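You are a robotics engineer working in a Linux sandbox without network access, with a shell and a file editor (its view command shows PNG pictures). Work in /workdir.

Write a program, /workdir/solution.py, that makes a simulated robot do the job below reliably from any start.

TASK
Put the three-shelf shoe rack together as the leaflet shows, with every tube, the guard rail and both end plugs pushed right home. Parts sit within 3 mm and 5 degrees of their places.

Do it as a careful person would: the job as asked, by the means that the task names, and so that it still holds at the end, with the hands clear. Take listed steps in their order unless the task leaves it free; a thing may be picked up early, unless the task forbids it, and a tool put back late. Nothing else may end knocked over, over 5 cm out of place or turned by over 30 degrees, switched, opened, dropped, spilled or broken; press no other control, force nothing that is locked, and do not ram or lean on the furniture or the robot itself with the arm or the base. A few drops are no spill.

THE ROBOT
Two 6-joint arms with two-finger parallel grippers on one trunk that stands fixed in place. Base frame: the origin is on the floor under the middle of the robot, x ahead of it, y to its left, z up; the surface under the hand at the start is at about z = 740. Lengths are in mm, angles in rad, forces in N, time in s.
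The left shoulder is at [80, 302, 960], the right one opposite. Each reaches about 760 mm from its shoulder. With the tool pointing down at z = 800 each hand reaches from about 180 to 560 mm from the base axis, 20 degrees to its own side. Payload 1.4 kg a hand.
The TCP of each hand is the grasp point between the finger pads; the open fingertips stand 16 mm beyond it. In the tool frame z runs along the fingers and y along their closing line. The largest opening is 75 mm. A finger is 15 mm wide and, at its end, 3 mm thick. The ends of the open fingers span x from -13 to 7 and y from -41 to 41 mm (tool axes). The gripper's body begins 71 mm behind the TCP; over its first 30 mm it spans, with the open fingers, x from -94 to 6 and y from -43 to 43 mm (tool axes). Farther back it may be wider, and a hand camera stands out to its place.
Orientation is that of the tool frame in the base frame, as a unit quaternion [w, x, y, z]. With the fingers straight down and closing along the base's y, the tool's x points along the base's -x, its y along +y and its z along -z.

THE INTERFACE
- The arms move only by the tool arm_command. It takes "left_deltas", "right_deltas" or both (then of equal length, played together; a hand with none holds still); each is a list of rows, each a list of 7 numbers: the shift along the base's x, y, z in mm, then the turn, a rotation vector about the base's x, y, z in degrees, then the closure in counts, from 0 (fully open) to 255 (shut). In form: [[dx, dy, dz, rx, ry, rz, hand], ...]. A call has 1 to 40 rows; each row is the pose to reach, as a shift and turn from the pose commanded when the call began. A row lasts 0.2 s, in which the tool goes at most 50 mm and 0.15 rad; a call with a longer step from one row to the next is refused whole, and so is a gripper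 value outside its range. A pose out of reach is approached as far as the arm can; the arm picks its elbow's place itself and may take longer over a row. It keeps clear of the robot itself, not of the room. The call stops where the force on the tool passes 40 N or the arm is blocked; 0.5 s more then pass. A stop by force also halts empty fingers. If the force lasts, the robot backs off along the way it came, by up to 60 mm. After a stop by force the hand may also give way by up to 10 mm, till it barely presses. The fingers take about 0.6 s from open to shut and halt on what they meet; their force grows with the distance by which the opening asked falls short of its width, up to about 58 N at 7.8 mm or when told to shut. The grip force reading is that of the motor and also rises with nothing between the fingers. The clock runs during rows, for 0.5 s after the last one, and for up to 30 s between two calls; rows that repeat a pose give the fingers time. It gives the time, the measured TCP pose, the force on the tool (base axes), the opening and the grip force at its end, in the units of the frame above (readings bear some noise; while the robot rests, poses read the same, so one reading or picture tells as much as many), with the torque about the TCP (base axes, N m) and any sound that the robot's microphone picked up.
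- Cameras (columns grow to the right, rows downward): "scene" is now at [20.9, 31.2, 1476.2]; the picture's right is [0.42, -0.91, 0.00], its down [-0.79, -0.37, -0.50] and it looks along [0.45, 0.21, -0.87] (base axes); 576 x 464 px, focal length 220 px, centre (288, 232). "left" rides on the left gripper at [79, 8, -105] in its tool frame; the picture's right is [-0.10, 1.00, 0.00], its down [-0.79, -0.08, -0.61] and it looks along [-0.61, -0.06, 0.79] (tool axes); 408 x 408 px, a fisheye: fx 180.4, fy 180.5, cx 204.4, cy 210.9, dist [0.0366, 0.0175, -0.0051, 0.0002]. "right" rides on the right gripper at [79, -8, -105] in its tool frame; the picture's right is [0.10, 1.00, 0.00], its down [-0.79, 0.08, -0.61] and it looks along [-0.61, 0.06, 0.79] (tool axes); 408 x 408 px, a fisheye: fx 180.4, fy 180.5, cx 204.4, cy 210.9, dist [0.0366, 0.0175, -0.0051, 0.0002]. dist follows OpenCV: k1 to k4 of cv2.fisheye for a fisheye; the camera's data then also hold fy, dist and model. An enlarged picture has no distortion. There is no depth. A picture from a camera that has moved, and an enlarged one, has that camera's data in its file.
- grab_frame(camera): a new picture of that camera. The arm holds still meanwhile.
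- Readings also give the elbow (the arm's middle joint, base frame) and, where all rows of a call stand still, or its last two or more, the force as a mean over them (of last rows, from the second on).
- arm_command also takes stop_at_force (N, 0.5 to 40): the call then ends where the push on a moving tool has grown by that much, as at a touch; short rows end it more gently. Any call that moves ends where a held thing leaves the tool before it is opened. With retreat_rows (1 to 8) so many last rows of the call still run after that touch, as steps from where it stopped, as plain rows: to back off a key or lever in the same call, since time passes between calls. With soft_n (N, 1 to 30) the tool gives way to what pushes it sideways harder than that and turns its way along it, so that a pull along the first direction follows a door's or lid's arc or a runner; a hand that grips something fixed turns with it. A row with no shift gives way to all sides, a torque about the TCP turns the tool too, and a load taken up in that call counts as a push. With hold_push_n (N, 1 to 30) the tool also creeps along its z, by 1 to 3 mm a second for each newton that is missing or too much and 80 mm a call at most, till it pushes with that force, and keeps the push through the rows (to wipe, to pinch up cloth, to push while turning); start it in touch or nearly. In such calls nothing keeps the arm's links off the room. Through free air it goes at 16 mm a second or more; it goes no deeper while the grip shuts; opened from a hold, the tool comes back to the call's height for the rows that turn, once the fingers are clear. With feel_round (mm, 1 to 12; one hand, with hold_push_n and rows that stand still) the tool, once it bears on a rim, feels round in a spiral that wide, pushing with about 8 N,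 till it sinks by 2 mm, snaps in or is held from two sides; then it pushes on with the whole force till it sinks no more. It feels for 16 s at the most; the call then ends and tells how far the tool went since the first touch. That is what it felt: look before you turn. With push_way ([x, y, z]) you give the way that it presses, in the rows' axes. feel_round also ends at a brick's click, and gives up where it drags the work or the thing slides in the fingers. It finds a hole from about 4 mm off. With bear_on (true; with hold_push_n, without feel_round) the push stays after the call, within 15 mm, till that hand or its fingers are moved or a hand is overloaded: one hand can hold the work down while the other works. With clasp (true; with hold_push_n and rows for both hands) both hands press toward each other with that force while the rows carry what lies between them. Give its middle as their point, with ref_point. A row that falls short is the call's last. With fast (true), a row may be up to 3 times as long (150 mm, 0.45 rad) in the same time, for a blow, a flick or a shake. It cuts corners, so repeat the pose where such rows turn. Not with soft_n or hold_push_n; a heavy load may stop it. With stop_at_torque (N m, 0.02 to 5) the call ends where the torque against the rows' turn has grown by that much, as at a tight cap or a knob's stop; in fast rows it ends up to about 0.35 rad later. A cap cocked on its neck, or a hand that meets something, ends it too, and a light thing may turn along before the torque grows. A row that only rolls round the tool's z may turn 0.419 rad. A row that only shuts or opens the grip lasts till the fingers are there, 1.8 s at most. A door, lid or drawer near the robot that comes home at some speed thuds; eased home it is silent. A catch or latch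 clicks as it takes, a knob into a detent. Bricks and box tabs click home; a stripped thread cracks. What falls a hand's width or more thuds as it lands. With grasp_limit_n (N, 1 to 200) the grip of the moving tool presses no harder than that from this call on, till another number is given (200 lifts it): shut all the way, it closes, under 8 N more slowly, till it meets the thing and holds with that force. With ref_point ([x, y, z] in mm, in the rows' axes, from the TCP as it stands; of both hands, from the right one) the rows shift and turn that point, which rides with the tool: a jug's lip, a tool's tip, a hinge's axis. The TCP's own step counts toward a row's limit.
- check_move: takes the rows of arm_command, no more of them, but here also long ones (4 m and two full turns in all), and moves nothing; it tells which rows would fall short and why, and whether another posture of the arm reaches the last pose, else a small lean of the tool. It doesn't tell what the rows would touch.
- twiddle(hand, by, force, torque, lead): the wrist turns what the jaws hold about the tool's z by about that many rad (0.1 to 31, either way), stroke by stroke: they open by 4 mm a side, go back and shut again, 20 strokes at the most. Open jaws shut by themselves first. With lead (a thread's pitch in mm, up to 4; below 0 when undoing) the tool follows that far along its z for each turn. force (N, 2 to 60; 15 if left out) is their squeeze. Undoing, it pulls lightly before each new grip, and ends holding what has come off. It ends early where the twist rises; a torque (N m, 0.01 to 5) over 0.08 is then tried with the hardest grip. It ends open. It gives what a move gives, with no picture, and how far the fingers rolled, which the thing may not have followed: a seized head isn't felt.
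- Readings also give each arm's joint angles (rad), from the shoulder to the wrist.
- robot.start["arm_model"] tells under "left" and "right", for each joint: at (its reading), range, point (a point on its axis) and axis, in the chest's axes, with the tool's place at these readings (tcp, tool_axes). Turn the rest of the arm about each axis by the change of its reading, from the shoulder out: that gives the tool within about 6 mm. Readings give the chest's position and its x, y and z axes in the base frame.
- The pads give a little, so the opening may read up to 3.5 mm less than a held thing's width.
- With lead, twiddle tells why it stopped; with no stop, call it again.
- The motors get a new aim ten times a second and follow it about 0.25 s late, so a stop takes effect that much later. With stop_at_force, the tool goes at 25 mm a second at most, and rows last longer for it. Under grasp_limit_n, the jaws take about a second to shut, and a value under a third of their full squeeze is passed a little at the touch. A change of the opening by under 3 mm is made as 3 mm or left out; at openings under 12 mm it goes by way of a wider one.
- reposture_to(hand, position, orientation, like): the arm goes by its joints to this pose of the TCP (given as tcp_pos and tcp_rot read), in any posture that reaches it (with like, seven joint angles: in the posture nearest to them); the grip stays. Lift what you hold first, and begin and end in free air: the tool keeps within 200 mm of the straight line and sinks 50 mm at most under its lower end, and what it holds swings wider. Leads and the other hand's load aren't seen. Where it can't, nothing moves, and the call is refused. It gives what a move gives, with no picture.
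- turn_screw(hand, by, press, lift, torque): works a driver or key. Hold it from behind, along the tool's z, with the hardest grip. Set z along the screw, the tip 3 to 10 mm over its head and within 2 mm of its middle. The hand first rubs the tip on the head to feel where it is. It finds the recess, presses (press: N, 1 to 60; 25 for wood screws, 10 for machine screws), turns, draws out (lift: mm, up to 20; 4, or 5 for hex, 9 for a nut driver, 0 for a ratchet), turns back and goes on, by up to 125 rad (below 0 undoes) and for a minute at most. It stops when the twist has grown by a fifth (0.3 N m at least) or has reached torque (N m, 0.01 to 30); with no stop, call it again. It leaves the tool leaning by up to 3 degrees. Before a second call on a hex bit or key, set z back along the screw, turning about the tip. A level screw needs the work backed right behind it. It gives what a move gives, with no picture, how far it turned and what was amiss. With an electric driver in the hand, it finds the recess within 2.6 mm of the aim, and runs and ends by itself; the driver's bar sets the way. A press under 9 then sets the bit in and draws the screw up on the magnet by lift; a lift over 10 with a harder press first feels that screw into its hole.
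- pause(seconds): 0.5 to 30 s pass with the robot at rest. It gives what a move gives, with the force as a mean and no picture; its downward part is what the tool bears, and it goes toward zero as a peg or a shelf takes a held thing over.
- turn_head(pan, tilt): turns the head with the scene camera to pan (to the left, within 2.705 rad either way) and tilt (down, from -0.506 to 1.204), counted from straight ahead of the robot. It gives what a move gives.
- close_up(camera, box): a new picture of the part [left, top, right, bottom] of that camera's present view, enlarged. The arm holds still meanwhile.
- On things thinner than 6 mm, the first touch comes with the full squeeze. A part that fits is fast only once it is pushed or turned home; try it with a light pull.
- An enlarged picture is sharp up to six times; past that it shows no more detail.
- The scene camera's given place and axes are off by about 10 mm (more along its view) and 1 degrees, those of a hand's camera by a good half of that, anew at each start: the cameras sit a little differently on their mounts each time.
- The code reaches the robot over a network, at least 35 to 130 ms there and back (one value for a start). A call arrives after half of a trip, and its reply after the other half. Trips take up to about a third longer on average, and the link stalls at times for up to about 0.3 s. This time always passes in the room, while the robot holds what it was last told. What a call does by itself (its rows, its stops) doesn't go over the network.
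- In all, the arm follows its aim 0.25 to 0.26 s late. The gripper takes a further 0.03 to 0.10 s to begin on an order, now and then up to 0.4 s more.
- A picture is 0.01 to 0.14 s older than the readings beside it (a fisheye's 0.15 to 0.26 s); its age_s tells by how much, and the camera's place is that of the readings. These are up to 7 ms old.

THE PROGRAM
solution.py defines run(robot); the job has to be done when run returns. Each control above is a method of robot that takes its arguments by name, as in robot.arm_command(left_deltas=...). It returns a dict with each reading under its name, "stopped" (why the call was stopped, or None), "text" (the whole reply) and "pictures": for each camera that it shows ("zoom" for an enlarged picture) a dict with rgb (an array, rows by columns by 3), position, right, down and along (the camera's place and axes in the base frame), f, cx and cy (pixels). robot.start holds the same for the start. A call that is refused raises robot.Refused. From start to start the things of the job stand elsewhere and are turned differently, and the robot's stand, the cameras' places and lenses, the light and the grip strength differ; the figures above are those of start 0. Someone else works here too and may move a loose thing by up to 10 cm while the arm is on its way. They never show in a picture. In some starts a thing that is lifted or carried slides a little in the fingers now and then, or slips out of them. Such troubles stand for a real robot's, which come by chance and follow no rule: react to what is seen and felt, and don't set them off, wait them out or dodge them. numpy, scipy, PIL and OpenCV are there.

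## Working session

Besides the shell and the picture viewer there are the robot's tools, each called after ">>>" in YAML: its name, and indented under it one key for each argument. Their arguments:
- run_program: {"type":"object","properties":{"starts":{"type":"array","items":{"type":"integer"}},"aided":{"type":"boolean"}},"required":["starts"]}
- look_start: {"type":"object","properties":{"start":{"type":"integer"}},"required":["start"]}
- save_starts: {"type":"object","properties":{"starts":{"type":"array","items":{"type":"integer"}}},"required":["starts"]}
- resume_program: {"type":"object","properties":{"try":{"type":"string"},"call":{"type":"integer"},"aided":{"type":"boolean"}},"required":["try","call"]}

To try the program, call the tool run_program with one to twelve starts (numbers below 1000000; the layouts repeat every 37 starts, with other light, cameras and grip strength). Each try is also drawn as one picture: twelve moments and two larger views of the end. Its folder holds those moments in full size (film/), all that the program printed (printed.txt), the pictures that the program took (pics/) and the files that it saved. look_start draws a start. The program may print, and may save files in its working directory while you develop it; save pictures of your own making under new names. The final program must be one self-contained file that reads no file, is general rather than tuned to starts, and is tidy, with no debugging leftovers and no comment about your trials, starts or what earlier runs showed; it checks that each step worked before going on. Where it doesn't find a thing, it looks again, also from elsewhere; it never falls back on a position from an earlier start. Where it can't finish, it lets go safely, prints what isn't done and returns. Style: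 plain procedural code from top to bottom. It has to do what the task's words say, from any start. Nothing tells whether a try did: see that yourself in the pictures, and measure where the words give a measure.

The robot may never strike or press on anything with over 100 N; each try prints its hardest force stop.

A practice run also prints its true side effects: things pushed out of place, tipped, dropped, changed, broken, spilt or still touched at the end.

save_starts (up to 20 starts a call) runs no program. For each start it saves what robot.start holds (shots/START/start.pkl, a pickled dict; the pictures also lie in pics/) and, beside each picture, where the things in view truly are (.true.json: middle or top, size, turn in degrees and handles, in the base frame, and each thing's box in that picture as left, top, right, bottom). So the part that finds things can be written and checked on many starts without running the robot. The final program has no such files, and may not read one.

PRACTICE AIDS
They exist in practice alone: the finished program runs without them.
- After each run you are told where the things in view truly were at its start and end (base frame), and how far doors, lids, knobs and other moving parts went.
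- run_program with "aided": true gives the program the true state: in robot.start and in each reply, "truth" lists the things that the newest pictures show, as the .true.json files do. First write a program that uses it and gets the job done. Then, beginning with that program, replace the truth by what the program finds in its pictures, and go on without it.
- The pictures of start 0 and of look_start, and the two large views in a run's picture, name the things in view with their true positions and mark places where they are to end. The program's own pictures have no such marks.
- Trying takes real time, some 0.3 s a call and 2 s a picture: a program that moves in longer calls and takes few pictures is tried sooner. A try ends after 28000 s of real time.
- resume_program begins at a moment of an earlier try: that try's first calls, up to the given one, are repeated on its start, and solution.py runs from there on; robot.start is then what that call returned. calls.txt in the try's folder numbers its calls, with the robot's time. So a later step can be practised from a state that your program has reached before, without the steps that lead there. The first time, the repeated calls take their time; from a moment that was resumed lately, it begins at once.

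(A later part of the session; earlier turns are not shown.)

```bash
cd /workdir && cat src/parts.py src/dev.py
```

```text
# ---------------------------------------------------------------- rods
# Tubes, sleeves, the rail and the plugs are seen by their outlines. An outline
# mark is (picture, point of the part, pixel where it shows, normal of the edge in
# mm per pixel). A belief is a part's pose and its covariance, in the part's axes.

def edge_strength(colours, along):
    """Colour gradients of a sampled strip, across (columns) and along it, after smoothing along it."""
    smooth = cv2.GaussianBlur(np.sqrt(colours + 8), (0, 0), sigmaX=0.7, sigmaY=along)
    return np.gradient(smooth, axis=1), np.gradient(smooth, axis=0)


def rod_sides(picture, T, A, B, radius, reach, tilt=None, slack=0.05):
    """Marks on both sides of a rod whose axis runs from A to B in the frame T (camera-from-part), and a score."""
    A, B, eye_at = np.array(A, float), np.array(B, float), inv(T)[:3, 3]
    side = unit(np.cross(B - A, A - eye_at))
    spacing = max(0.6 * np.linalg.norm((A + B) / 2 - eye_at) / picture['f'], reach / 70)
    k, w = int(reach / spacing), radius / spacing
    m = int((reach if tilt is None else tilt) / spacing) + 1
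    n = k + m + int(w) + 4
    colours, inside = sample(picture, put(T, np.linspace(A, B, 96)[:, None] + np.arange(-n, n + 1)[:, None] * spacing * side))
    rows = np.flatnonzero(inside[:, n])
    if len(rows) < 30:
        return [], 0.0
    across, along = (np.linalg.norm(g, axis=2)[rows] for g in edge_strength(colours, 0.8))
    along *= spacing / (np.linalg.norm(B - A) / 95)
    strength = (np.log1p(across / 0.05) * across ** 2 / (across ** 2 + 6 * along ** 2 + 1e-6) * inside[rows]).astype(np.float32)
    size = strength.shape[::-1]
    profile = np.array([cv2.warpAffine(strength, np.float32([[1, 2 * s / size[1], -s], [0, 1, 0]]), size,
                                       flags=cv2.INTER_LINEAR | cv2.WARP_INVERSE_MAP).mean(0) for s in range(-m - 2, m + 3)])
    ridge = (profile - cv2.GaussianBlur(profile, (0, 0), sigmaX=4, sigmaY=0.1) * 0.5).clip(0)
    loose = max(1, int(round(slack * w)))
    best = cv2.dilate(ridge, np.ones((3, 2 * loose + 1), np.uint8))
    columns = np.arange(n - k, n + k + 1)
    pair = np.sqrt(best[2:-2, columns - int(round(w))] * best[2:-2, columns + int(round(w))])
    j, i = np.unravel_index(pair.argmax(), pair.shape)
    ends = A + (B - A) * rows[[0, -1], None] / 95
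    marks = []
    for sign in (-1, 1):
        column = columns[i] + sign * int(round(w))
        u = peak(np.pad(profile[j:j + 5, column - loose - 1:column + loose + 2], 1, 'edge') - 1e-3 * np.pad(np.zeros((5, 2 * loose + 3)), 1, constant_values=1))[0]
        offset, slope = u[0] + column - loose - 2 - n, u[1] + j - m - 3
        seen = pixels(picture, put(T, ends + np.outer(offset + slope * np.array([-1, 1]), side) * spacing))
        normal = unit((seen[1] - seen[0])[::-1] * [1, -1])
        size = (pixels(picture, put(T, ends + side)) - pixels(picture, put(T, ends))) @ normal
        marks += [(picture, end + sign * radius * side, pixel, normal / s) for end, pixel, s in zip(ends, seen, size)]
    return marks, pair[j, i]


def rod_end(picture, T, end, outward, radius, reach, plain):
    """Mark on the outline of a rod's flat end, and a score. A plain rod ends at the first clear edge."""
    end, outward, eye_at = np.array(end, float), unit(outward), inv(T)[:3, 3]
    view = unit(end - eye_at)
    side = unit(np.cross(outward, view))
    bulge = np.cross(outward, side) * np.copysign(1, view @ outward)
    spacing = 0.6 * np.linalg.norm(end - eye_at) / picture['f'] / np.linalg.norm(np.cross(outward, view))
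    angles = np.arcsin(np.linspace(-0.75, 0.75, 15))
    arc = end + radius * (np.outer(np.sin(angles), side) + np.outer(np.cos(angles), bulge))
    k = int(reach / spacing) + 1
    colours, inside = sample(picture, put(T, arc[:, None] + np.arange(-k, k + 1)[:, None] * spacing * outward))
    profile = (np.log1p(np.linalg.norm(edge_strength(colours, 0.5)[0], axis=2) / 0.05) * inside).mean(0)
    if plain:
        clear = (profile[:-1] > 1.35) & (np.diff(profile) < 0)
        profile[clear.argmax() + 2:] *= 1 - clear.any()
    u, score = peak(np.outer([0.5, 1, 0.5], profile))
    seen = pixels(picture, put(T, arc[7] + np.outer([u[0] - k, u[0] - k + 1], outward) * spacing))
    return [(picture, arc[7], seen[0], unit(seen[1] - seen[0]) * put(T, end)[2] / picture['f'] * abs(put(T, view + eye_at)[2]))], score


def take_marks(belief, marks, tolerance=0.3):
    """Work marks into a belief, unless they are at odds with it."""
    T, prior = belief['T'], belief['cov']
    x, information, left = fit(lambda x: np.array([(pixels(picture, put(picture['from'] @ T @ nudge(x), point)) - seen) @ normal
                                                   for picture, point, seen, normal in marks]), prior, tolerance)
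    surprise = x @ np.linalg.solve(prior, x) + left @ left / tolerance ** 2
    DEV['marks'].append((DEV['n'], [(m[0].get('n'), m[2]) for m in marks]))  # DEV
    DEV['last'] = f'{surprise:.0f}'  # DEV
    if surprise > 20:
        return False
    belief.update(T=T @ nudge(x), cov=np.linalg.inv(information + np.linalg.inv(prior)))
    return True


def point_doubt(belief, point):
    """Covariance of a point of the part, in the part's axes."""
    J = np.c_[np.eye(3), np.cross(np.eye(3), point).T]
    return J @ belief['cov'] @ J.T


def unhidden(picture, points, skip):
    """Which points of the table frame are hidden neither by things nor by an arm."""
    towards = inv(picture['from'])[:3, 3] - points
    length = np.minimum(np.linalg.norm(towards, axis=1, keepdims=True) - 25, 400)
    along = points[:, None] + (towards / np.linalg.norm(towards, axis=1, keepdims=True) * length)[:, None] * np.linspace(0.04, 1, 60)[:, None]
    free = distances(along.reshape(-1, 3))[[name not in skip and name != 'board' for name in S['boxes']]].min(0, initial=99) > 1
    for hand in {'left', 'right'} - {picture['eye']}:
        centres, radii = balls(hand, S[hand]['q'], S[hand]['gap'], None)
        free &= (np.linalg.norm(along.reshape(-1, 1, 3) - centres, axis=2) > radii).all(1)
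    return free.reshape(len(points), -1).all(1)


def see_sides(belief, picture, A, B, radius, skip=(), least=0.7):
    points = np.linspace(A, B, 16)
    points = points[unhidden(picture, put(belief['T'], points), skip)] if picture else points[:0]
    if len(points) < 5:
        return False
    T, A, B = picture['from'] @ belief['T'], points[0], points[-1]
    side = unit(np.cross(B - A, A - inv(T)[:3, 3]))
    reach = 1.5 + 3 * np.sqrt(max(side @ point_doubt(belief, p) @ side for p in (A, B)))
    lever = np.cross((B - A) / 2, side)
    marks, score = rod_sides(picture, T, A, B, radius, reach, 0.7 + 3 * np.sqrt(lever @ belief['cov'][3:, 3:] @ lever))
    DEV['last'] = '-'  # DEV
    used = score > least and take_marks(belief, marks)
    DEV['sees'].append(f"{picture['eye']} sides {score:.1f} s{DEV['last']}{'' if used else ' NO'}")  # DEV
    return used


def see_end(belief, picture, end, outward, radius, skip=(), plain=False):
    if not picture or not unhidden(picture, put(belief['T'], [end + 5 * np.asarray(outward)]), skip)[0]:
        return False
    T = picture['from'] @ belief['T']
    view = unit(end - inv(T)[:3, 3])
    normal = (outward - view * (view @ outward)) / (1 - (view @ outward) ** 2)
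    marks, score = rod_end(picture, T, end, outward, radius, 1.5 + 3 * np.sqrt(normal @ point_doubt(belief, end) @ normal), plain)
    DEV['last'] = '-'  # DEV
    used = score > 1.0 and take_marks(belief, marks)
    DEV['sees'].append(f"{picture['eye']} end {score:.1f} s{DEV['last']}{'' if used else ' NO'}")  # DEV
    return used


def see_mouth(belief, picture, centre, kind, skip=()):
    """Work a round opening that faces up the part's z into a belief."""
    if not picture or not unhidden(picture, put(belief['T'], [centre + 3 * UP]), skip)[0]:
        return False
    radius, wall, outer, least = kind
    T = picture['from'] @ belief['T']
    view = unit(centre - inv(T)[:3, 3])
    onto = (np.eye(3) - np.outer(view, UP) / view[2])[:2]
    reach = 2 + 3 * np.sqrt(np.linalg.eigvalsh(onto @ point_doubt(belief, centre) @ onto.T).max())
    seen, score = find_ring(picture, T, centre, min(reach, 40), radius, wall, outer)
    marks = [(picture, np.array(centre, float), pixels(picture, put(T, seen)), normal * put(T, seen)[2] / picture['f']) for normal in np.eye(2)]
    DEV['last'] = '-'  # DEV
    used = score > least and take_marks(belief, marks)
    DEV['sees'].append(f"{picture['eye']} mouth {score:.2f} s{DEV['last']}{'' if used else ' NO'}")  # DEV
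    return used


def carried(cov, X):
    """A pose covariance in the axes of one frame, as it is in the frame X (given in the first)."""
    R, p = inv(X)[:3, :3], inv(X)[:3, 3]
    A = np.block([[R, np.cross(p, R.T).T], [np.zeros((3, 3)), R]])
    return A @ cov @ A.T


def held_belief(hand, mm, degrees):
    """Belief about the held part, which may have shifted and turned in the fingers by so much (tool axes)."""
    return dict(T=held_at(hand), cov=carried(spread(mm, degrees), S[hand]['held']['pose']))


def add_arm_doubt(belief, hand):
    """Widen a belief that rests on a hand's camera by how well that camera's place is known."""
    H = camera_slopes(hand)
    belief['cov'] = belief['cov'] + carried(3 * H @ S[hand]['cov'] @ H.T, eye(hand) @ belief['T'])


def sight_mouth(hand, picture, point, kind):
    """Let the arm learn from an opening whose place is known."""
    seen, score = find_ring(picture, picture['from'], point, 7, *kind[:3]) if picture else (point, 0)
    DEV['sees'].append(f"sight {score:.2f} {seen - point}")  # DEV
    if score > kind[3]:
        learn_point(hand, picture, point, seen)
    return score > kind[3]


def openings(picture, z, radius, wall, outer, least):
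    """Dark round openings that lie level at height z, as (place, score), best first."""
    height, width = picture['rgb'].shape[:2]
    plane = picture['from'] @ shift(z=z)
    corners = on_plane(picture, plane, np.array([[0, 0], [width, 0], [0, height], [width, height]], float))
    centre, reach = (corners.min(0) + corners.max(0)) / 2, min(np.ptp(corners, axis=0).max() / 2, 300)
    scores = ring_scores(picture, plane, centre, reach, radius, wall, 0.8, outer)
    best = np.argwhere((scores == cv2.dilate(scores, np.ones((11, 11), np.uint8))) & (scores > least))
    found = [(centre + [*(u[::-1] - len(scores) // 2) * 0.8, z], scores[tuple(u)]) for u in best]
    return sorted(found, key=lambda f: -f[1])


def blueness(picture, P):
    """Share of some points of the table frame that show the blue of the cloth."""
    colours, inside = sample(picture, put(picture['from'], np.reshape(P, (1, -1, 3))))
    return np.mean(inside & (colours[..., 2] + 4 > 1.45 * (colours[..., 0] + 4)))


def distinct(found, apart):
    """The best of every cluster of (place, score, ...), best first."""
    kept = []
    for one in sorted(found, key=lambda f: -f[1]):
        if all(np.linalg.norm(one[0] - other[0]) > apart for other in kept):
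            kept.append(one)
    return kept


# ---------------------------------------------------------------- the loose parts
# A tube's frame lies at its top. A panel's lies in the middle of its upper edge
# and the rail's in the middle of its bar, with x along them. All have z up.

BOARD_Z = 751.0
TUBE_LENGTH, TUBE_RADIUS = 165.0, 5.0
PANEL_HEIGHT, SLEEVE_RADIUS = 122.0, 8.0
RAIL_HEIGHT = 75.5
PLUG_TOP, PLUG_RADIUS, PLUG_HEAD, PLUG_LENGTH = 778.0, 8.0, 13.0, 25.0
# Round openings: radius and width of the rim, weight of its outer edge, least score.
SOCKET_MOUTH, TUBE_MOUTH, SLEEVE_MOUTH = (6.8, 1.9, 0.25, 0.6), (5.4, 2.4, 0, 0.7), (7.0, 2.2, 0.15, 0.5)


def tube_score(picture, top, opening):
    """How well a dark opening, a shaft below it and that shaft's plain colour make a standing tube."""
    T = picture['from'] @ shift(*top)
    neck = rod_sides(picture, T, [0, 0, -8], [0, 0, -30], TUBE_RADIUS, 1.5, 0.6)[1]
    shaft = rod_sides(picture, T, [0, 0, -8], [0, 0, -135], TUBE_RADIUS, 4, 3.5)[1]
    colours = sample(picture, put(T, np.linspace([0, 0, -10], [0, 0, -130], 60)[None]))[0]
    busy = np.linalg.norm(np.diff(np.sqrt(colours[0] + 8), axis=0), axis=1).mean()
    return opening + 0.25 * min(neck, shaft, 1.4) - 0.5 * busy - blueness(picture, top + grid(-2, 2, -2, 2, 2))


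def find_tubes(pictures, count, allowed):
    found = [(top, tube_score(picture, top, score)) for picture in pictures
             for top, score in openings(picture, BOARD_Z + TUBE_LENGTH, *TUBE_MOUTH)[:30] if allowed(top)]
    found = distinct(found, 25)
    note('tubes', np.array([f[1] for f in found[:count + 2]]))  # DEV
    return [shift(*top) for top, score in found[:count] if score > 1.03]


def find_panels(pictures, count):
    mouths = distinct([(p, score, picture) for picture in pictures
                       for p, score in openings(picture, BOARD_Z + PANEL_HEIGHT, *SLEEVE_MOUTH)
                       if blueness(picture, p + grid(-4, 4, -4, 4, 2)) > 0.8], 12)
    found = []
    for (near, _, _), (far, _, _) in itertools.permutations(mouths[:14], 2):
        if abs(np.linalg.norm(far - near) - 2 * HALF_WIDTH) < 7 and far[1] > near[1]:
            edge = np.linspace(near, far, 60)[4:-4]
            score = max(blueness(p, edge) * rod_sides(p, p['from'], edge[0], edge[-1], 1.5, 1.5, 1.0)[1] for p in pictures)
            found.append(((near + far) / 2, score, np.arctan2(*(far - near)[1::-1])))
    note('panels', np.array([f[1] for f in distinct(found, 10)[:count + 2]]))  # DEV
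    return [flat(*middle, yaw) for middle, score, yaw in distinct(found, 10)[:count] if score > 1.0]


def find_bar(pictures, x_range, y):
    """Rough pose of the rail's bar where it passes y; its place along itself is not found here."""
    found = []
    for picture in pictures:
        for x in np.arange(*x_range, 20):
            T = flat(x, y, BOARD_Z + RAIL_HEIGHT + 2, np.pi / 2)
            marks, score = rod_sides(picture, picture['from'] @ T, [-150, 0, 0], [150, 0, 0], TUBE_RADIUS, 12, 12)
            if marks and marks[1][1][0] - marks[0][1][0] > 150:
                belief = dict(T=T, cov=spread([0.01, 20, 0.01], [0.01, 0.01, 5]))
                take_marks(belief, marks)
                T = belief['T']
                found.append((score * (1 - blueness(picture, put(T, grid(-100, 100, -3, 3, 3)))) ** 2, T))
    score, T = max(found, key=lambda f: f[0], default=(0, None))
    note('bar', score, None if T is None else twist(T))  # DEV
    return T if score > 1.0 else None


def blackness(picture, centre):
    """How much darker and greyer than the wood round it a plug's head at this place would be."""
    ring = np.array([[np.cos(a), np.sin(a), 0] for a in np.arange(16) * np.pi / 8])
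    colours = np.log(sample(picture, put(picture['from'], centre + np.array([3 * ring, 6 * ring, 14 * ring])))[0] + 10)
    warmth = 1.5 * colours[..., 0] - colours[..., 2]
    return np.median(warmth[2]) - np.median(warmth[:2])


def find_plugs(pictures, bounds, count):
    x0, x1, y0, y1 = bounds
    found = distinct([(p, score + blackness(picture, p)) for picture in pictures
                      for p, score in openings(picture, PLUG_TOP - 7, 11.0, 4.5, 0, 0.6)[:40] if x0 < p[0] < x1 and y0 < p[1] < y1], 20)
    note('plugs', np.array([[*f[0][:2], f[1]] for f in found[:count + 2]]).ravel())  # DEV
    return [shift(*p + 7 * UP) for p, score in found[:count] if score > 1.5]


def see_plug(belief, picture, skip):
    """Work the outline of a plug's head into a belief."""
    seen = see_sides(belief, picture, -3.5 * UP, (1 - PLUG_HEAD) * UP, PLUG_RADIUS, skip)
    return see_end(belief, picture, -PLUG_HEAD * UP, -UP, PLUG_RADIUS, skip) and seen

# ---------------------------------------------------------------- DEV
import pickle, time, traceback, copy as _copy
np.set_printoptions(precision=2, suppress=True, linewidth=200)
DEV = dict(n=0, log=[], t=0.0, trace=[], truth={}, sees=[], marks=[], last='')
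PLAIN = ('t', '_tcp_pos', '_tcp_rot', '_contact_force', '_torque', '_finger_gap', '_grip_force', '_joint angles', '_elbow', 'chest position', 'chest axes', 'head pan, tilt', 'truth')
def note(*a):
    DEV['trace'].append(f"[{DEV['n']} {DEV['t']:.0f}s] " + ' '.join(f'{v:.2f}' if isinstance(v, (float, np.floating)) else str(v) for v in a))
def record(name, arguments, reply):
    DEV['n'] += 1; DEV['t'] = reply.get('t', DEV['t']); DEV['reply'] = reply
    e = dict(n=DEV['n'], name=name, args={k: v for k, v in arguments.items() if 'deltas' not in k})
    if reply.get('pictures'):
        p = list(reply['pictures'].values())[0]
        e['pic'] = {k: v for k, v in p.items() if k != 'rgb'}; e['pic']['eye'] = arguments.get('camera')
        try: e['C'] = eye(arguments['camera']); e['tool'] = {h: where(h) for h in ('left', 'right')}
        except Exception: pass
    if reply.get('truth'):
        e['truth'] = reply['truth']; DEV['truth'] = reply['truth']
    if 'left_tcp_pos' in reply:
        e['rows'] = {k: v[-1] for k, v in arguments.items() if 'deltas' in k}; e['cmd0'] = {h: S[h]['command'] for h in ('left', 'right') if h in S}
        e['r'] = {k: v for k, v in reply.items() if k not in ('pictures', 'text', 'truth')}
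        ex = [l for l in reply['text'].split('\n') if l.split(':')[0].replace('left', '').replace('right', '') not in PLAIN and 'joints allow' not in l and 'mean force' not in l and 'stops so far' not in l]
        if ex or reply['stopped']: note('  !', name, reply['stopped'], ex)
    DEV['log'].append(e)
def state(tag, h='left'):
    r = DEV['reply']
    note(tag, h, where(h)[:3, 3], 'lag', chain(h, S[h]['q'])[0][:3, 3] - S[h]['command'][:3, 3], 'F', np.array(r.get(h + '_mean force', S[h]['force'])), 'T', r.get(h + '_torque'), 'gap', S[h]['gap'], 'pitch', np.degrees(np.arcsin(-where(h)[2, 2])))
def truth(name, near=None):
    T = DEV['truth']; T = T['things'] if isinstance(T, dict) else T
    T = [t for t in T if name in t['name']]
    if near is not None: T = sorted(T, key=lambda t: np.linalg.norm(np.subtract(t['centre'][:len(near)], near)))[:1]
    return T
def tr(name, near):
    for t in truth(name, near): note('   TRUE', t['name'], t['centre'], 'yaw', t['yaw'], 'tilt', t['tilt'], t['foot_top_z'])
def dump(tag='state'):
    pickle.dump(({k: v for k, v in S.items() if k != 'robot'}, DEV['n']), open(tag + '.pkl', 'wb'))
def restore(robot, path):
    s, n = pickle.load(open(path, 'rb')); S.update(s); S['robot'] = robot; DEV['n'] = n
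    for h in ('left', 'right'): S[h]['lengths'] = arm_lengths(S[h])
    if 'pictures' not in robot.start or 'arm_model' not in robot.start or len(robot.start['pictures']) < 3:
        robot.start['pictures'] = S['lenses']
def finish():
    open('trace.txt', 'w').write('\n'.join(DEV['trace']) + '\n'); pickle.dump(DEV['log'], open('log.pkl', 'wb'))
    try: dump('end')
    except Exception: pass
def run(robot):
    DEV['truth'] = robot.start.get('truth') or {}
    try: main(robot)
    except Exception:
        note(traceback.format_exc()); print(traceback.format_exc()[-600:])
    finally: finish()
def true_frame():
    """table-from-true, from the three shelves"""
    A = np.array([T[:2, 3] for T in S['rack'] + S['loose']]); B = np.array([truth('shelf', a)[0]['centre'][:2] for a in A])
    a, b = (A - A.mean(0)) @ [1, 1j], (B - B.mean(0)) @ [1, 1j]
    R = turn([0, 0, np.angle((a * b.conj()).sum())])
    S['true'] = rigid(R, np.r_[A.mean(0), 0] - R @ np.r_[B.mean(0), 0])
    note('true frame', twist(S['true']), put(S['true'], np.c_[B, B[:, 0] * 0])[:, :2] - A)
def true_at(name, near):
    near = put(inv(S['true']), np.r_[near, 0][:3])[:len(near)]
    t = (truth(name, near) + [dict(name='none', centre=[0, 0, 0], yaw=0, tilt=0, foot_top_z=0)])[0]
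    return put(S['true'], t['centre']), t
def trt(name, near):
    p, t = true_at(name, near); note('   TRUE', t['name'], p, 'yaw', t['yaw'] + np.degrees(yaw_of(S['true'])), 'tilt', t['tilt'], t['foot_top_z'])
def knobs():
    return eval(open('/workdir/tmp/knobs.txt').read())
def told(tag, belief, T, *points):
    points = points or [np.zeros(3)]
    note(tag, '|'.join(DEV['sees']), 'turn', np.degrees(twist(inv(T) @ belief['T'])[3:]), *[f"moved {put(belief['T'], p) - put(T, p)} sd {np.sqrt(np.diag(point_doubt(belief, p))).round(1)}" for p in points])
    DEV['sees'] = []
    if DEV['log']: DEV['log'][-1].setdefault('told', []).append((tag, belief['T'], T))
def held_truth(name, centre):
    if DEV['truth'] and 'true' in S:
        T = held_at('left'); p, t = true_at(name, put(T, centre))
        note('   TRUE held', name, p - put(T, centre), 'tilt', t['tilt'], 'believed', np.degrees(np.arccos(min(1, T[2, 2]))))
def check(tag):
    if DEV['truth'] and tag == 'ready': true_frame()
    dump(tag); note('CHECK', tag, 'at call', DEV['n'], 'real', round(time.time() - DEV['t0']))
def go_on(robot, path, first):
    restore(robot, path)
    steps = [('base_shelf', bring_base_near), ('lower_tubes', place_tubes, 0), ('lower_panels', place_panels, 0), ('middle_shelf', place_shelf, 1),
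             ('upper_tubes', place_tubes, 1), ('upper_panels', place_panels, 1), ('top_shelf', place_shelf, 2), ('guard_rail', place_rail), ('end_plugs', place_plugs)]
    for s in steps[first] if isinstance(first, slice) else steps[first:]:
        carry_out(*s[1:]); check(s[0])
DEV['t0'] = time.time()
```

```bash
cd /workdir && sed -n 1,480p src/steps.py
```

```text
# ---------------------------------------------------------------- what stands where

PITCH, SOCKET_DEPTH = 167.0, 18.0
TABLE_Z = 740.0


def map_things():
    """Rebuild the boxes that the arms keep clear of."""
    S['boxes'] = {}
    block('table', (100, -900, 600), (1400, 1400, TABLE_Z))
    block('pole', (-60, -45, 0), (30, 45, 1600))
    x0, x1, y0, y1 = S['work']
    block('beyond', (x1, -900, 0), (1400, 1400, 1500))
    block('right of the work', (x0, -900, 0), (1400, y0, 900))
    x0, x1, y0, y1 = S['board']
    block('board', (x0, y0, 0), (x1, y1, BOARD_Z + 27))
    for kind in ('loose', 'rack'):
        for k, T in enumerate(S[kind]):
            box((kind, k), T @ shift(z=-19), (HALF_LENGTH + 8, HALF_WIDTH + 8, 19))
    for k, T in enumerate(S['tubes']):
        box(('tube', k), T @ shift(z=-TUBE_LENGTH / 2), (5, 5, TUBE_LENGTH / 2))
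    for k, T in enumerate(S['panels']):
        box(('panel', k), T @ shift(z=-PANEL_HEIGHT / 2), (HALF_WIDTH + 8, 8, PANEL_HEIGHT / 2))
    for T in (S['rail'], S['guard']):
        if T is not None:
            box('rail', T @ shift(z=-35), (HALF_LENGTH + 15, 5, 40))
    for level, k in S['posts']:
        box(('post', level, k), post_top(level, k) @ shift(z=-TUBE_LENGTH / 2), (5, 5, TUBE_LENGTH / 2))
    for level, end in S['walls']:
        box(('wall', level, end), S['rack'][level] @ shift(end * HALF_LENGTH, 0, PANEL_HEIGHT / 2), (8, HALF_WIDTH + 8, PANEL_HEIGHT / 2))


def named(kind):
    return [name for name in S['boxes'] if name[0] == kind]


def socket(level, k):
    return put(S['rack'][level], SOCKETS[k])


def ends_from_right(level):
    return sorted((-1, 1), key=lambda end: end * S['rack'][level][1, 0])


def end_sockets(level, end):
    """The near and the far socket at one end of a shelf."""
    return sorted((k for k in range(4) if SOCKETS[k, 0] * end > 0), key=lambda k: socket(level, k)[0])


def post_top(level, k):
    return shift(*socket(level, k) + (TUBE_LENGTH - SOCKET_DEPTH) * UP)


def radial(hand, heading, radius, z, pitch, yaw=0.0, roll=0.0):
    """Tool pose given round the arm's foot."""
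    a = np.radians(heading)
    p = np.r_[S[hand]['point'][0][:2] + radius * np.array([np.cos(a), np.sin(a)]), z]
    return tool(p, heading + yaw, pitch, roll)


def park(hand):
    """Take a hand out of the scene camera's way. What it holds stays as upright as it is."""
    heading, arm = 80 if hand == 'left' else -25, S[hand]
    target = radial(hand, heading, 270, 1060, 55)
    if arm['held']:
        R = turn([0, 0, np.radians(heading) - np.arctan2(*where(hand)[1::-1, 2])]) @ where(hand)[:3, :3]
        options = [(0, rigid(R, radial(hand, heading, radius, z, 0)[:3, 3])) for radius in (270, 360, 450) for z in (1060, 1140)]
        target = easiest(options, lambda G, least: ease(hand, [G], arm['gap'], arm['held'], least=least))[0]
    if np.abs(reach(hand, target) - arm['q']).max() > 0.05:
        travel(hand, target)


def board_pictures():
    park('left')
    x0, x1, y0, y1 = S['board']
    return [close_view('scene', [[x, y + dy, z] for x in (x0, x1) for dy in (-75, 75) for z in (760, 916)], 0)
            for y in np.linspace(y0 + 60, y1 - 60, 4)]


def in_hand(part):
    return sum(bool(S[hand]['held']) and S[hand]['held']['own'][2] is part[2] for hand in ('left', 'right'))


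def off_rack(point):
    return (np.abs(put(inv(S['rack'][0]), point)[:2]) > [HALF_LENGTH + 15, HALF_WIDTH + 15]).any()


def look_at_board():
    """Find the tubes and the panels that are still to be used."""
    pictures = board_pictures()
    S['tubes'] = find_tubes(pictures, 8 - len(S['posts']) - in_hand(TUBE_LOAD), lambda p: off_rack(p) and p[0] < S['board'][1] + 110)
    S['panels'] = find_panels(pictures, 4 - len(S['walls']) - in_hand(PANEL_LOAD))
    return pictures


def misses_at(T):
    """How often a grip has failed at this place."""
    return sum(np.linalg.norm(T[:3, 3] - p) < 12 for p in S['missed'])


def survey_table():
    """Find the shelves and the parts on the board. Says whether all were found."""
    shelves = survey_shelves()
    if shelves is None:
        return False
    right, middle, left = shelves
    S.update(rack=[middle], loose=[left, right], spare=left, posts=[], walls=[], rail=None, guard=None, plugs=[], caps=[], missed=[])
    corners = [put(T, SOCKETS) for T in shelves]
    S['work'] = corners[0][:, 0].min() - 60, np.vstack(corners)[:, 0].max() + 90, corners[0][:, 1].min() - 45, corners[2][:, 1].max()
    S['board'] = corners[1][:, 0].min() - 250, corners[1][:, 0].min() - 25, corners[0][:, 1].max() + 80, corners[2][:, 1].min() - 20
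    pictures = look_at_board()
    if len(S['tubes']) < 8 or len(S['panels']) < 4:
        return False
    points = np.vstack([T[:3, 3] for T in S['tubes']] + [put(T, [side * HALF_WIDTH, 0, 0]) for T in S['panels'] for side in (-1, 1)])
    low, high = points.min(0), points.max(0)
    S['rail'] = find_bar(pictures, (low[0] - 110, low[0]), (low[1] + high[1]) / 2 - 18)
    if S['rail'] is None:
        return False
    S['board'] = S['rail'][0, 3] - 15, high[0] + 10, low[1] - 25, high[1] + 15
    map_things()
    return True


def learn_arms():
    """Show each hand's camera the shelves from several postures."""
    middle, left, right = [T @ PRINT_FACE for T in S['rack'] + S['loose']]
    ahead = 0.4 * (middle[0, 3] - 595)
    views = dict(
        left=[(50, 380, 1030, 70, 0, 0, [left, middle]), (35, 520, 1020, 45, 25, -25, [left, middle]),
              (20, 400, 1050, 70, -40, 25, [middle, left]), (0, 520, 1010, 35, 0, 0, [middle, left]),
              (-10, 330, 1030, 60, 35, 30, [middle, left]), (-25, 520, 1000, 50, -30, -30, [right, middle]),
              (-45, 380, 1020, 72, 25, 0, [right, middle]), (-10, 400, 1060, 45, 0, -45, [middle, right])],
        right=[(25, 380, 1030, 70, 0, 0, [right, middle]), (35, 520, 1030, 45, 25, -25, [middle, right]),
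               (45, 400, 1040, 70, -40, 25, [right, middle]), (15, 450, 1010, 45, 40, 30, [right, middle]),
               (30, 300, 1000, 50, 0, -35, [right, middle])])
    for hand in ('right', 'left'):
        for k, (heading, radius, z, pitch, yaw, roll, faces) in enumerate(views[hand]):
            travel(hand, radial(hand, heading, radius + ahead, z, pitch, yaw, roll))
            locate_hand(hand, faces, rough=k < 4)
        park(hand)
    for hand in ('left', 'right'):  # DEV
        x, sd = S[hand]['x'], np.sqrt(np.diag(S[hand]['cov']))  # DEV
        note(hand, 'off', np.degrees(x[OFFSET]), 'mount', x[MOUNT][:3], np.degrees(x[MOUNT][3:]), 'foot', x[FOOT][:3], np.degrees(x[FOOT][3:]))  # DEV


def get_ready():
    """Find all parts, turning the head anew if need be, and learn where the hands truly are."""
    block('not yet seen', (120, -900, 0), (1400, 1400, 920))
    for hand in ('right', 'left'):
        park(hand)
    for pan, tilt in ((0.42, 0.9), (0.47, 0.95), (0.36, 0.86), (0.52, 0.88), (0.3, 0.97)):
        call('turn_head', pan=pan, tilt=tilt)
        S['scene'] = camera_pose(whole_view('scene'))
        if survey_table():
            return learn_arms()
    raise Failed('not all parts are to be seen')


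# ---------------------------------------------------------------- gripping

def grip(hand, T, G, opening, height, width, check):
    """Come down from `height` on the part at T, to the tool pose G, and shut the fingers on that width."""
    S['missed'].append(T[:3, 3])
    fingers(hand, opening, 2)
    travel(hand, shift(z=height) @ G)
    if not check():
        raise Failed('a part is no longer where it was')
    settle(hand, shift(z=height) @ G, within=(1.2, 3))
    line(hand, G, 10, touch=True)
    if np.linalg.norm(where(hand)[:3, 3] - G[:3, 3]) < 6:
        settle(hand, G, within=(1.0, 1.2), tries=2)
        if width[0] < fingers(hand, 0) < width[1]:
            return S['missed'].pop()
    note('grip failed', S[hand]['gap'], where(hand)[:3, 3] - G[:3, 3])  # DEV
    fingers(hand, opening)
    line(hand, shift(z=height) @ G, 15)
    raise Failed('the fingers do not get hold of a part')


def let_go(hand, opening):
    S[hand]['held'] = None
    fingers(hand, opening)


def put_down(hand):
    """Leave what the hand holds at a place where it rests safely."""
    arm = S[hand]
    T, _ = easiest([(0, T) for T in arm['held']['rests']],
                   lambda T, least: ease(hand, [tool_for(hand, T), tool_for(hand, shift(z=45) @ T)], 26, least=least))
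    travel(hand, tool_for(hand, shift(z=45) @ T), 22)
    settle(hand, tool_for(hand, shift(z=32) @ T))
    line(hand, tool_for(hand, T), 4, touch=True)
    let_go(hand, 28)
    back_off(hand)


FINGER_CORNER = np.array([7.0, 0, 16])


def corner_at(point, heading, pitch):
    """Tool pose with the fingers' lowest corner at a point."""
    return tool(point, heading, pitch) @ shift(*-FINGER_CORNER)


def press_on(point, force):
    """Push down on a point of the rack with the left hand's shut fingers."""
    options = [(abs(pitch - 50) / 300 + abs(yaw) / 300, corner_at(point, bearing('left', point) + yaw, pitch))
               for pitch in range(10, 81, 10) for yaw in range(-48, 49, 16)]
    G, _ = easiest(options, lambda G, least: ease('left', [G, shift(z=20) @ G], 0, skip=[*named('rack'), *named('post'), *named('wall'), 'rail'], least=least), -0.3)
    if G is None:
        raise Failed('a place to press on is out of reach')
    fingers('left', 0)
    travel('left', shift(z=20) @ G)
    line('left', shift(z=-3) @ G, 4, touch=True)
    press('left', -force * UP, FINGER_CORNER)
    rise('left', 30, 10)


def meeting_place(giver, giving, taking, part, opening, approach):
    """Pose of a part at which one hand can offer it and the other take it, coming from the pose `approach`."""
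    taker = OTHER[giver]

    def rate(T, least):
        worth = ease(giver, [T @ giving, T @ giving @ shift(z=-40)], opening, load(inv(giving), *part), ['other arm'], least, NOTHING)
        if worth > least:
            other = balls(giver, joints_for(giver, T @ giving, 2)[0], opening, None)
            worth = min(worth, ease(taker, [T @ taking, T @ approach], opening, least=least, other=other))
        return worth

    left = taking if taker == 'left' else giving
    heading = np.arctan2(left[1, 2], left[0, 2])
    options = [(abs(yaw + 10) / 300 + abs(y + 20) / 1500 + abs(z - 1000) / 1500 + abs(x - 320) / 1500,
                flat(x, y, z, np.radians(yaw) - heading) @ shift(*-left[:3, 3]))
               for x in range(240, 441, 40) for y in range(-140, 221, 40) for z in range(940, 1141, 40) for yaw in range(-55, 21, 15)]
    T, worth = easiest(options, rate, -0.2)
    if T is None:
        raise Failed('the hands find no place to meet')
    note('meeting', (T @ taking)[:3, 3], np.degrees(yaw_of(T) + heading), worth)  # DEV
    return T


def hand_over(giver, meeting, taking, opening, approach, width, see, rest):
    """Pass what one hand holds to the other, which comes from `approach` and grips at `taking` (poses in the part's frame)."""
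    taker = OTHER[giver]
    travel(giver, tool_for(giver, meeting), 22)
    fingers(taker, opening, 2)
    for _ in range(3):
        see(giver)
        T = held_at(giver)
        travel(taker, T @ approach)
        settle(taker, T @ approach, within=(1.2, 2))
        line(taker, T @ taking, 8, touch=True)
        e = settle(taker, T @ taking, within=(1.0, 1.2), tries=2)
        note('taking', e)  # DEV
        if width[0] < fingers(taker, 0) < width[1]:
            spare = S['spare'][:2, 3]
            take_up(taker, T, S[giver]['held']['own'], [flat(*spare, TABLE_Z, yaw) @ rest for yaw in np.radians(range(0, 360, 15))])
            let_go(giver, opening)
            back_off(giver, 40, 12)
            return park(giver)
        fingers(taker, opening)
        line(taker, T @ approach, 12)
        park(taker)
    raise Failed(f'the {taker} hand does not get hold of the part')


# ---------------------------------------------------------------- the base shelf

SHELF_LOAD = 1.6, np.array([0, 0, -15.0]), np.insert(grid(-201, 201, -103, 103, 33.5, -19).reshape(-1, 3), 3, 19, axis=1)
BAR_WIDTH = (10.0, 16.0)


def bar_grip(end, side, along, pitch):
    """Tool pose on an end bar, in the shelf's frame."""
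    return tool([end * HALF_LENGTH, side * along, -7], 90 * side, pitch)


def find_shelf_near(old):
    """Pose of a level shelf that was last seen at `old`."""
    new = see_shelf_on(old, old[2, 3])
    if new is None:
        park('left')
        for guess in search_print(whole_view('scene'), old[2, 3], old)[:1]:
            new = see_shelf_on(guess, old[2, 3], rough=True)
    if new is None:
        raise Failed('a shelf is not to be seen')
    return levelled(new)


def see_rack():
    """Bring the rack's pose up to date from its uppermost shelf. Says how far it has moved."""
    old = S['rack'][-1]
    new = find_shelf_near(old)
    S['rack'] = [new @ inv(old) @ T for T in S['rack']]
    map_things()
    return np.linalg.norm(put(new, SOCKETS) - put(old, SOCKETS), axis=1).max()


def base_place():
    """Where the base shelf has to lie for the left hand to reach its far sockets, or None if it does."""
    T, foot = S['rack'][0], S['left']['point'][0] + S['left']['x'][FOOT][:3]
    far = np.linalg.norm((put(T, SOCKETS) - foot)[:, :2], axis=1).max()
    beside = max([put(L, SOCKETS)[:, 1].max() for L in S['loose'] if L[1, 3] < T[1, 3]], default=-1e3)
    y = max(foot[1], beside + HALF_LENGTH + 30)
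    x = max(S['board'][1] + HALF_WIDTH + 28, min(T[0, 3], foot[0] + 500))
    place = flat(x, y, RIM_Z, np.copysign(np.pi / 2, yaw_of(T)))
    return place if far > max(655, np.linalg.norm((put(place, SOCKETS) - foot)[:, :2], axis=1).max() + 6) else None


def bring_base_near():
    if S['left']['held']:
        let_go('left', 28)
        rise('left', 45, 15)
    for _ in range(4):
        see_rack()
        T, place = S['rack'][0], base_place()
        if place is None:
            return
        aside = shift(y=place[1, 3] - T[1, 3]) @ flat(*T[:3, 3], yaw_of(place))
        grips = [(abs(along) / 500, bar_grip(end, side, along, pitch)) for end in (-1, 1) for side in (-1, 1)
                 for along in range(-60, 40, 12) for pitch in range(35, 66, 5) if side * T[0, 1] > 0]
        G, worth = easiest(grips, lambda G, least: ease('left', [T @ G, aside @ G, place @ G, shift(z=40) @ T @ G], 28,
                                                        skip=[('rack', 0), 'table'], least=least))
        note('base', twist(T), twist(place), 'grip', twist(G), worth)  # DEV
        if worth < 0:
            raise Failed('no grip on the base shelf is within reach')
        grip('left', T, T @ G, 28, 40, BAR_WIDTH, lambda: see_rack() < 3)
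        take_up('left', T, SHELF_LOAD)
        for pose in (T, aside, place):
            line('left', tool_for('left', shift(z=6) @ pose), 12)
        S['left']['held']['weight'] = 0
        line('left', tool_for('left', place), 6, touch=True)
        let_go('left', 28)
        S['rack'] = [place]
        map_things()
        rise('left', 45, 15)
    raise Failed('the base shelf does not come within reach')


# ---------------------------------------------------------------- the tubes

TUBE_LOAD = 0.2, np.array([0, 0, -80.0]), np.insert(np.linspace([0, 0, -5], [0, 0, -160], 12), 3, 6, axis=1)
TUBE_TIP = np.array([0, 0, -TUBE_LENGTH])
TUBE_WIDTH = (7.0, 10.5)


def beside_socket(level, k):
    """Shift from a seated part to a place outside the socket, where the cameras see both its tip and the rim."""
    return shift(*np.sign(SOCKETS[k, 0]) * 20 * S['rack'][level][:3, 0] + (SOCKET_DEPTH + 12) * UP)


def tube_seating(level, k, depth, pitch, least=-9.0):
    """Best tool pose that seats a tube, held `depth` under its top at this pitch, in socket k, and its worth."""
    mouth, top = socket(level, k), post_top(level, k)[:3, 3]
    out, view = bearing('left', mouth), np.degrees(np.arctan2(*(mouth - S['scene'][:3, 3])[1::-1]))

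    def rate(G, least):
        hover = beside_socket(level, k) @ G
        sight = 0.6 + 0.4 * max(-1.2, in_sight('left', hover, mouth, [('rack', level), 'board']))
        return min(ease('left', [hover, G, G @ shift(z=-45)], 24, least=least), 1) * sight if sight > least else -9

    return easiest([(abs(yaw) / 300 + max(0, 30 - abs(out + yaw - view)) / 60, tool(top - depth * UP, out + yaw, pitch))
                    for yaw in (0, -12, 12, -24, 24, -40, 40, 55)], rate, least)


def plan_tube(level, k):
    """Which tube to take for socket k, with what tool pose, and how far under its top."""
    order = [(T[0, 3] if level else -T[1, 3]) for T in S['tubes']]
    plans = {}

    def rate_pick(option, least):
        n, G, depth = option
        return ease('left', [G, shift(z=depth + 24) @ G, shift(z=TUBE_LENGTH + 20) @ G], 24, skip=[('tube', n)], least=least)

    def rate(option, least):
        depth, pitch = option
        place, placing = tube_seating(level, k, depth, pitch, least)
        if place is None:
            return -9
        picks = [(abs(yaw) / 400 + (order[n] - min(order)) / 250 + 0.3 * misses_at(T),
                  (n, tool(T[:3, 3] - depth * UP, bearing('left', T[:3, 3]) + yaw, pitch), depth))
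                 for n, T in enumerate(S['tubes']) for yaw in (0, -15, 15, -30, 30, -45, 45, -60, 60)]
        plans[option], picking = easiest(picks, rate_pick, least)
        return min(placing, picking) if plans[option] else -9

    best, worth = easiest([(abs(pitch - 50) / 300 + (depth - 32) / 300, (depth, pitch)) for depth in (32, 45, 53, 60, 70)
                           for pitch in range(5, 70, 5)], rate, -0.8)
    note('plan tube', level, k, best, worth)  # DEV
    if best is None:
        raise Failed('no tube is found that can be brought to a socket')
    return plans[best]


def rod_is_there(T, radius, skip):
    """Check a standing tube or sleeve (its top at T) with the hand's camera, and let the arm learn from it."""
    picture = close_view('left', put(T, [[0, 0, 6], [0, 0, -55]]), 14)
    belief = dict(T=T, cov=spread(2.7, [1.5, 1.5, 0.01]))
    there = see_sides(belief, picture, [0, 0, -6], [0, 0, -60], radius, skip)
    if there and see_end(belief, picture, np.zeros(3), UP, radius, skip):
        learn_point('left', picture, T[:3, 3], belief['T'][:3, 3])
    told('there', belief, T)  # DEV
    return there


def see_tube_over(level, k):
    """Measure the held tube against a socket, with the hand's camera and the scene camera."""
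    T, mouth, skip = held_at('left'), socket(level, k), [('rack', level)]
    near = close_view('left', [mouth - 3 * UP, put(T, [0, 0, -115])], 14)
    far = close_view('scene', [mouth, put(T, [0, 0, -60])], 22)
    sight_mouth('left', near, mouth, SOCKET_MOUTH)
    beliefs = []
    for slid in (1, 2.5):
        belief = held_belief('left', slid * np.array([3, 2, 3]), [0.7, 2 * slid, 0.7])
        T = belief['T']  # DEV
        seen = [see_sides(belief, near, [0, 0, -155], [0, 0, -112], TUBE_RADIUS, skip),
                see_end(belief, near, TUBE_TIP, -UP, TUBE_RADIUS, skip, plain=True)]
        add_arm_doubt(belief, 'left')
        seen += [see_sides(belief, far, [0, 0, -155], [0, 0, -60], TUBE_RADIUS, skip),
                 see_end(belief, far, TUBE_TIP, -UP, TUBE_RADIUS, skip, plain=True)]
        told('tube', belief, T, TUBE_TIP)  # DEV
        beliefs.append((sum(seen), belief))
        if seen[0] and seen[2] and (seen[1] or seen[3]):
            break
    seen_held('left', max(beliefs, key=lambda b: b[0])[1]['T'])
    held_truth('tube', [0, 0, -82.5])  # DEV


def upright_at(T, point, own=(0, 0, 0)):
    """The pose T, stood upright by the least turn and moved so that its own point lies at `point`."""
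    T = rigid(turn(np.cross(T[:3, 2], UP)) @ T[:3, :3])
    return shift(*point - put(T, own)) @ T


def insert_tube(level, k):
    """Lower the held tube into socket k till it stands on the socket's floor."""
    for offset in ((0, 0), (0, 0), (3.5, 0), (-3.5, 0), (0, 3.5), (0, -3.5)):
        if see_rack() > 8:
            raise Failed('the rack has been moved')
        see_tube_over(level, k)
        mouth, tip = socket(level, k) + [*offset, 0], put(S['left']['held']['pose'], TUBE_TIP)
        at_mouth = tool_for('left', upright_at(held_at('left'), mouth, TUBE_TIP))
        line('left', shift(z=9) @ at_mouth, 6)
        e = settle('left', shift(z=6) @ at_mouth, tip)
        line('left', shift(z=-14) @ at_mouth, 3.5, touch=True)
        depth = mouth[2] - put(where('left'), tip)[2]
        note('insert', e, put(where('left'), tip) - mouth)  # DEV
        if depth > 6:
            line('left', shift(z=-SOCKET_DEPTH - 7) @ at_mouth, 5, touch=True)
            depth = mouth[2] - put(where('left'), tip)[2]
            note('  deeper', put(where('left'), tip) - mouth)  # DEV
            if abs(depth - SOCKET_DEPTH) < 5:
                return
        line('left', shift(z=12) @ at_mouth, 8)
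        line('left', beside_socket(level, k) @ shift(z=-SOCKET_DEPTH) @ at_mouth, 8)
    raise Failed('a tube does not go into its socket')


def take_tube(level, k):
    n, G, depth = plan_tube(level, k)
    T = S['tubes'][n]
    grip('left', T, G, 24, depth + 24, TUBE_WIDTH, lambda: rod_is_there(T, TUBE_RADIUS, [('tube', n)]))
    del S['tubes'][n]
    take_up('left', T, TUBE_LOAD)
    line('left', shift(z=35) @ where('left'), 12)
    line('left', shift(z=TUBE_LENGTH + 20) @ G, 30)


def place_tube(level, k):
    if not S['left']['held']:
        take_tube(level, k)
    G = inv(S['left']['held']['pose'])
    place, _ = tube_seating(level, k, -G[2, 3], np.degrees(np.arcsin(-G[2, 2])))
    travel('left', beside_socket(level, k) @ place)
    insert_tube(level, k)
    line('left', shift(z=0.5) @ where('left'), 5, touch=True)
    let_go('left', 24)
    S['posts'].append((level, k))
    map_things()
```

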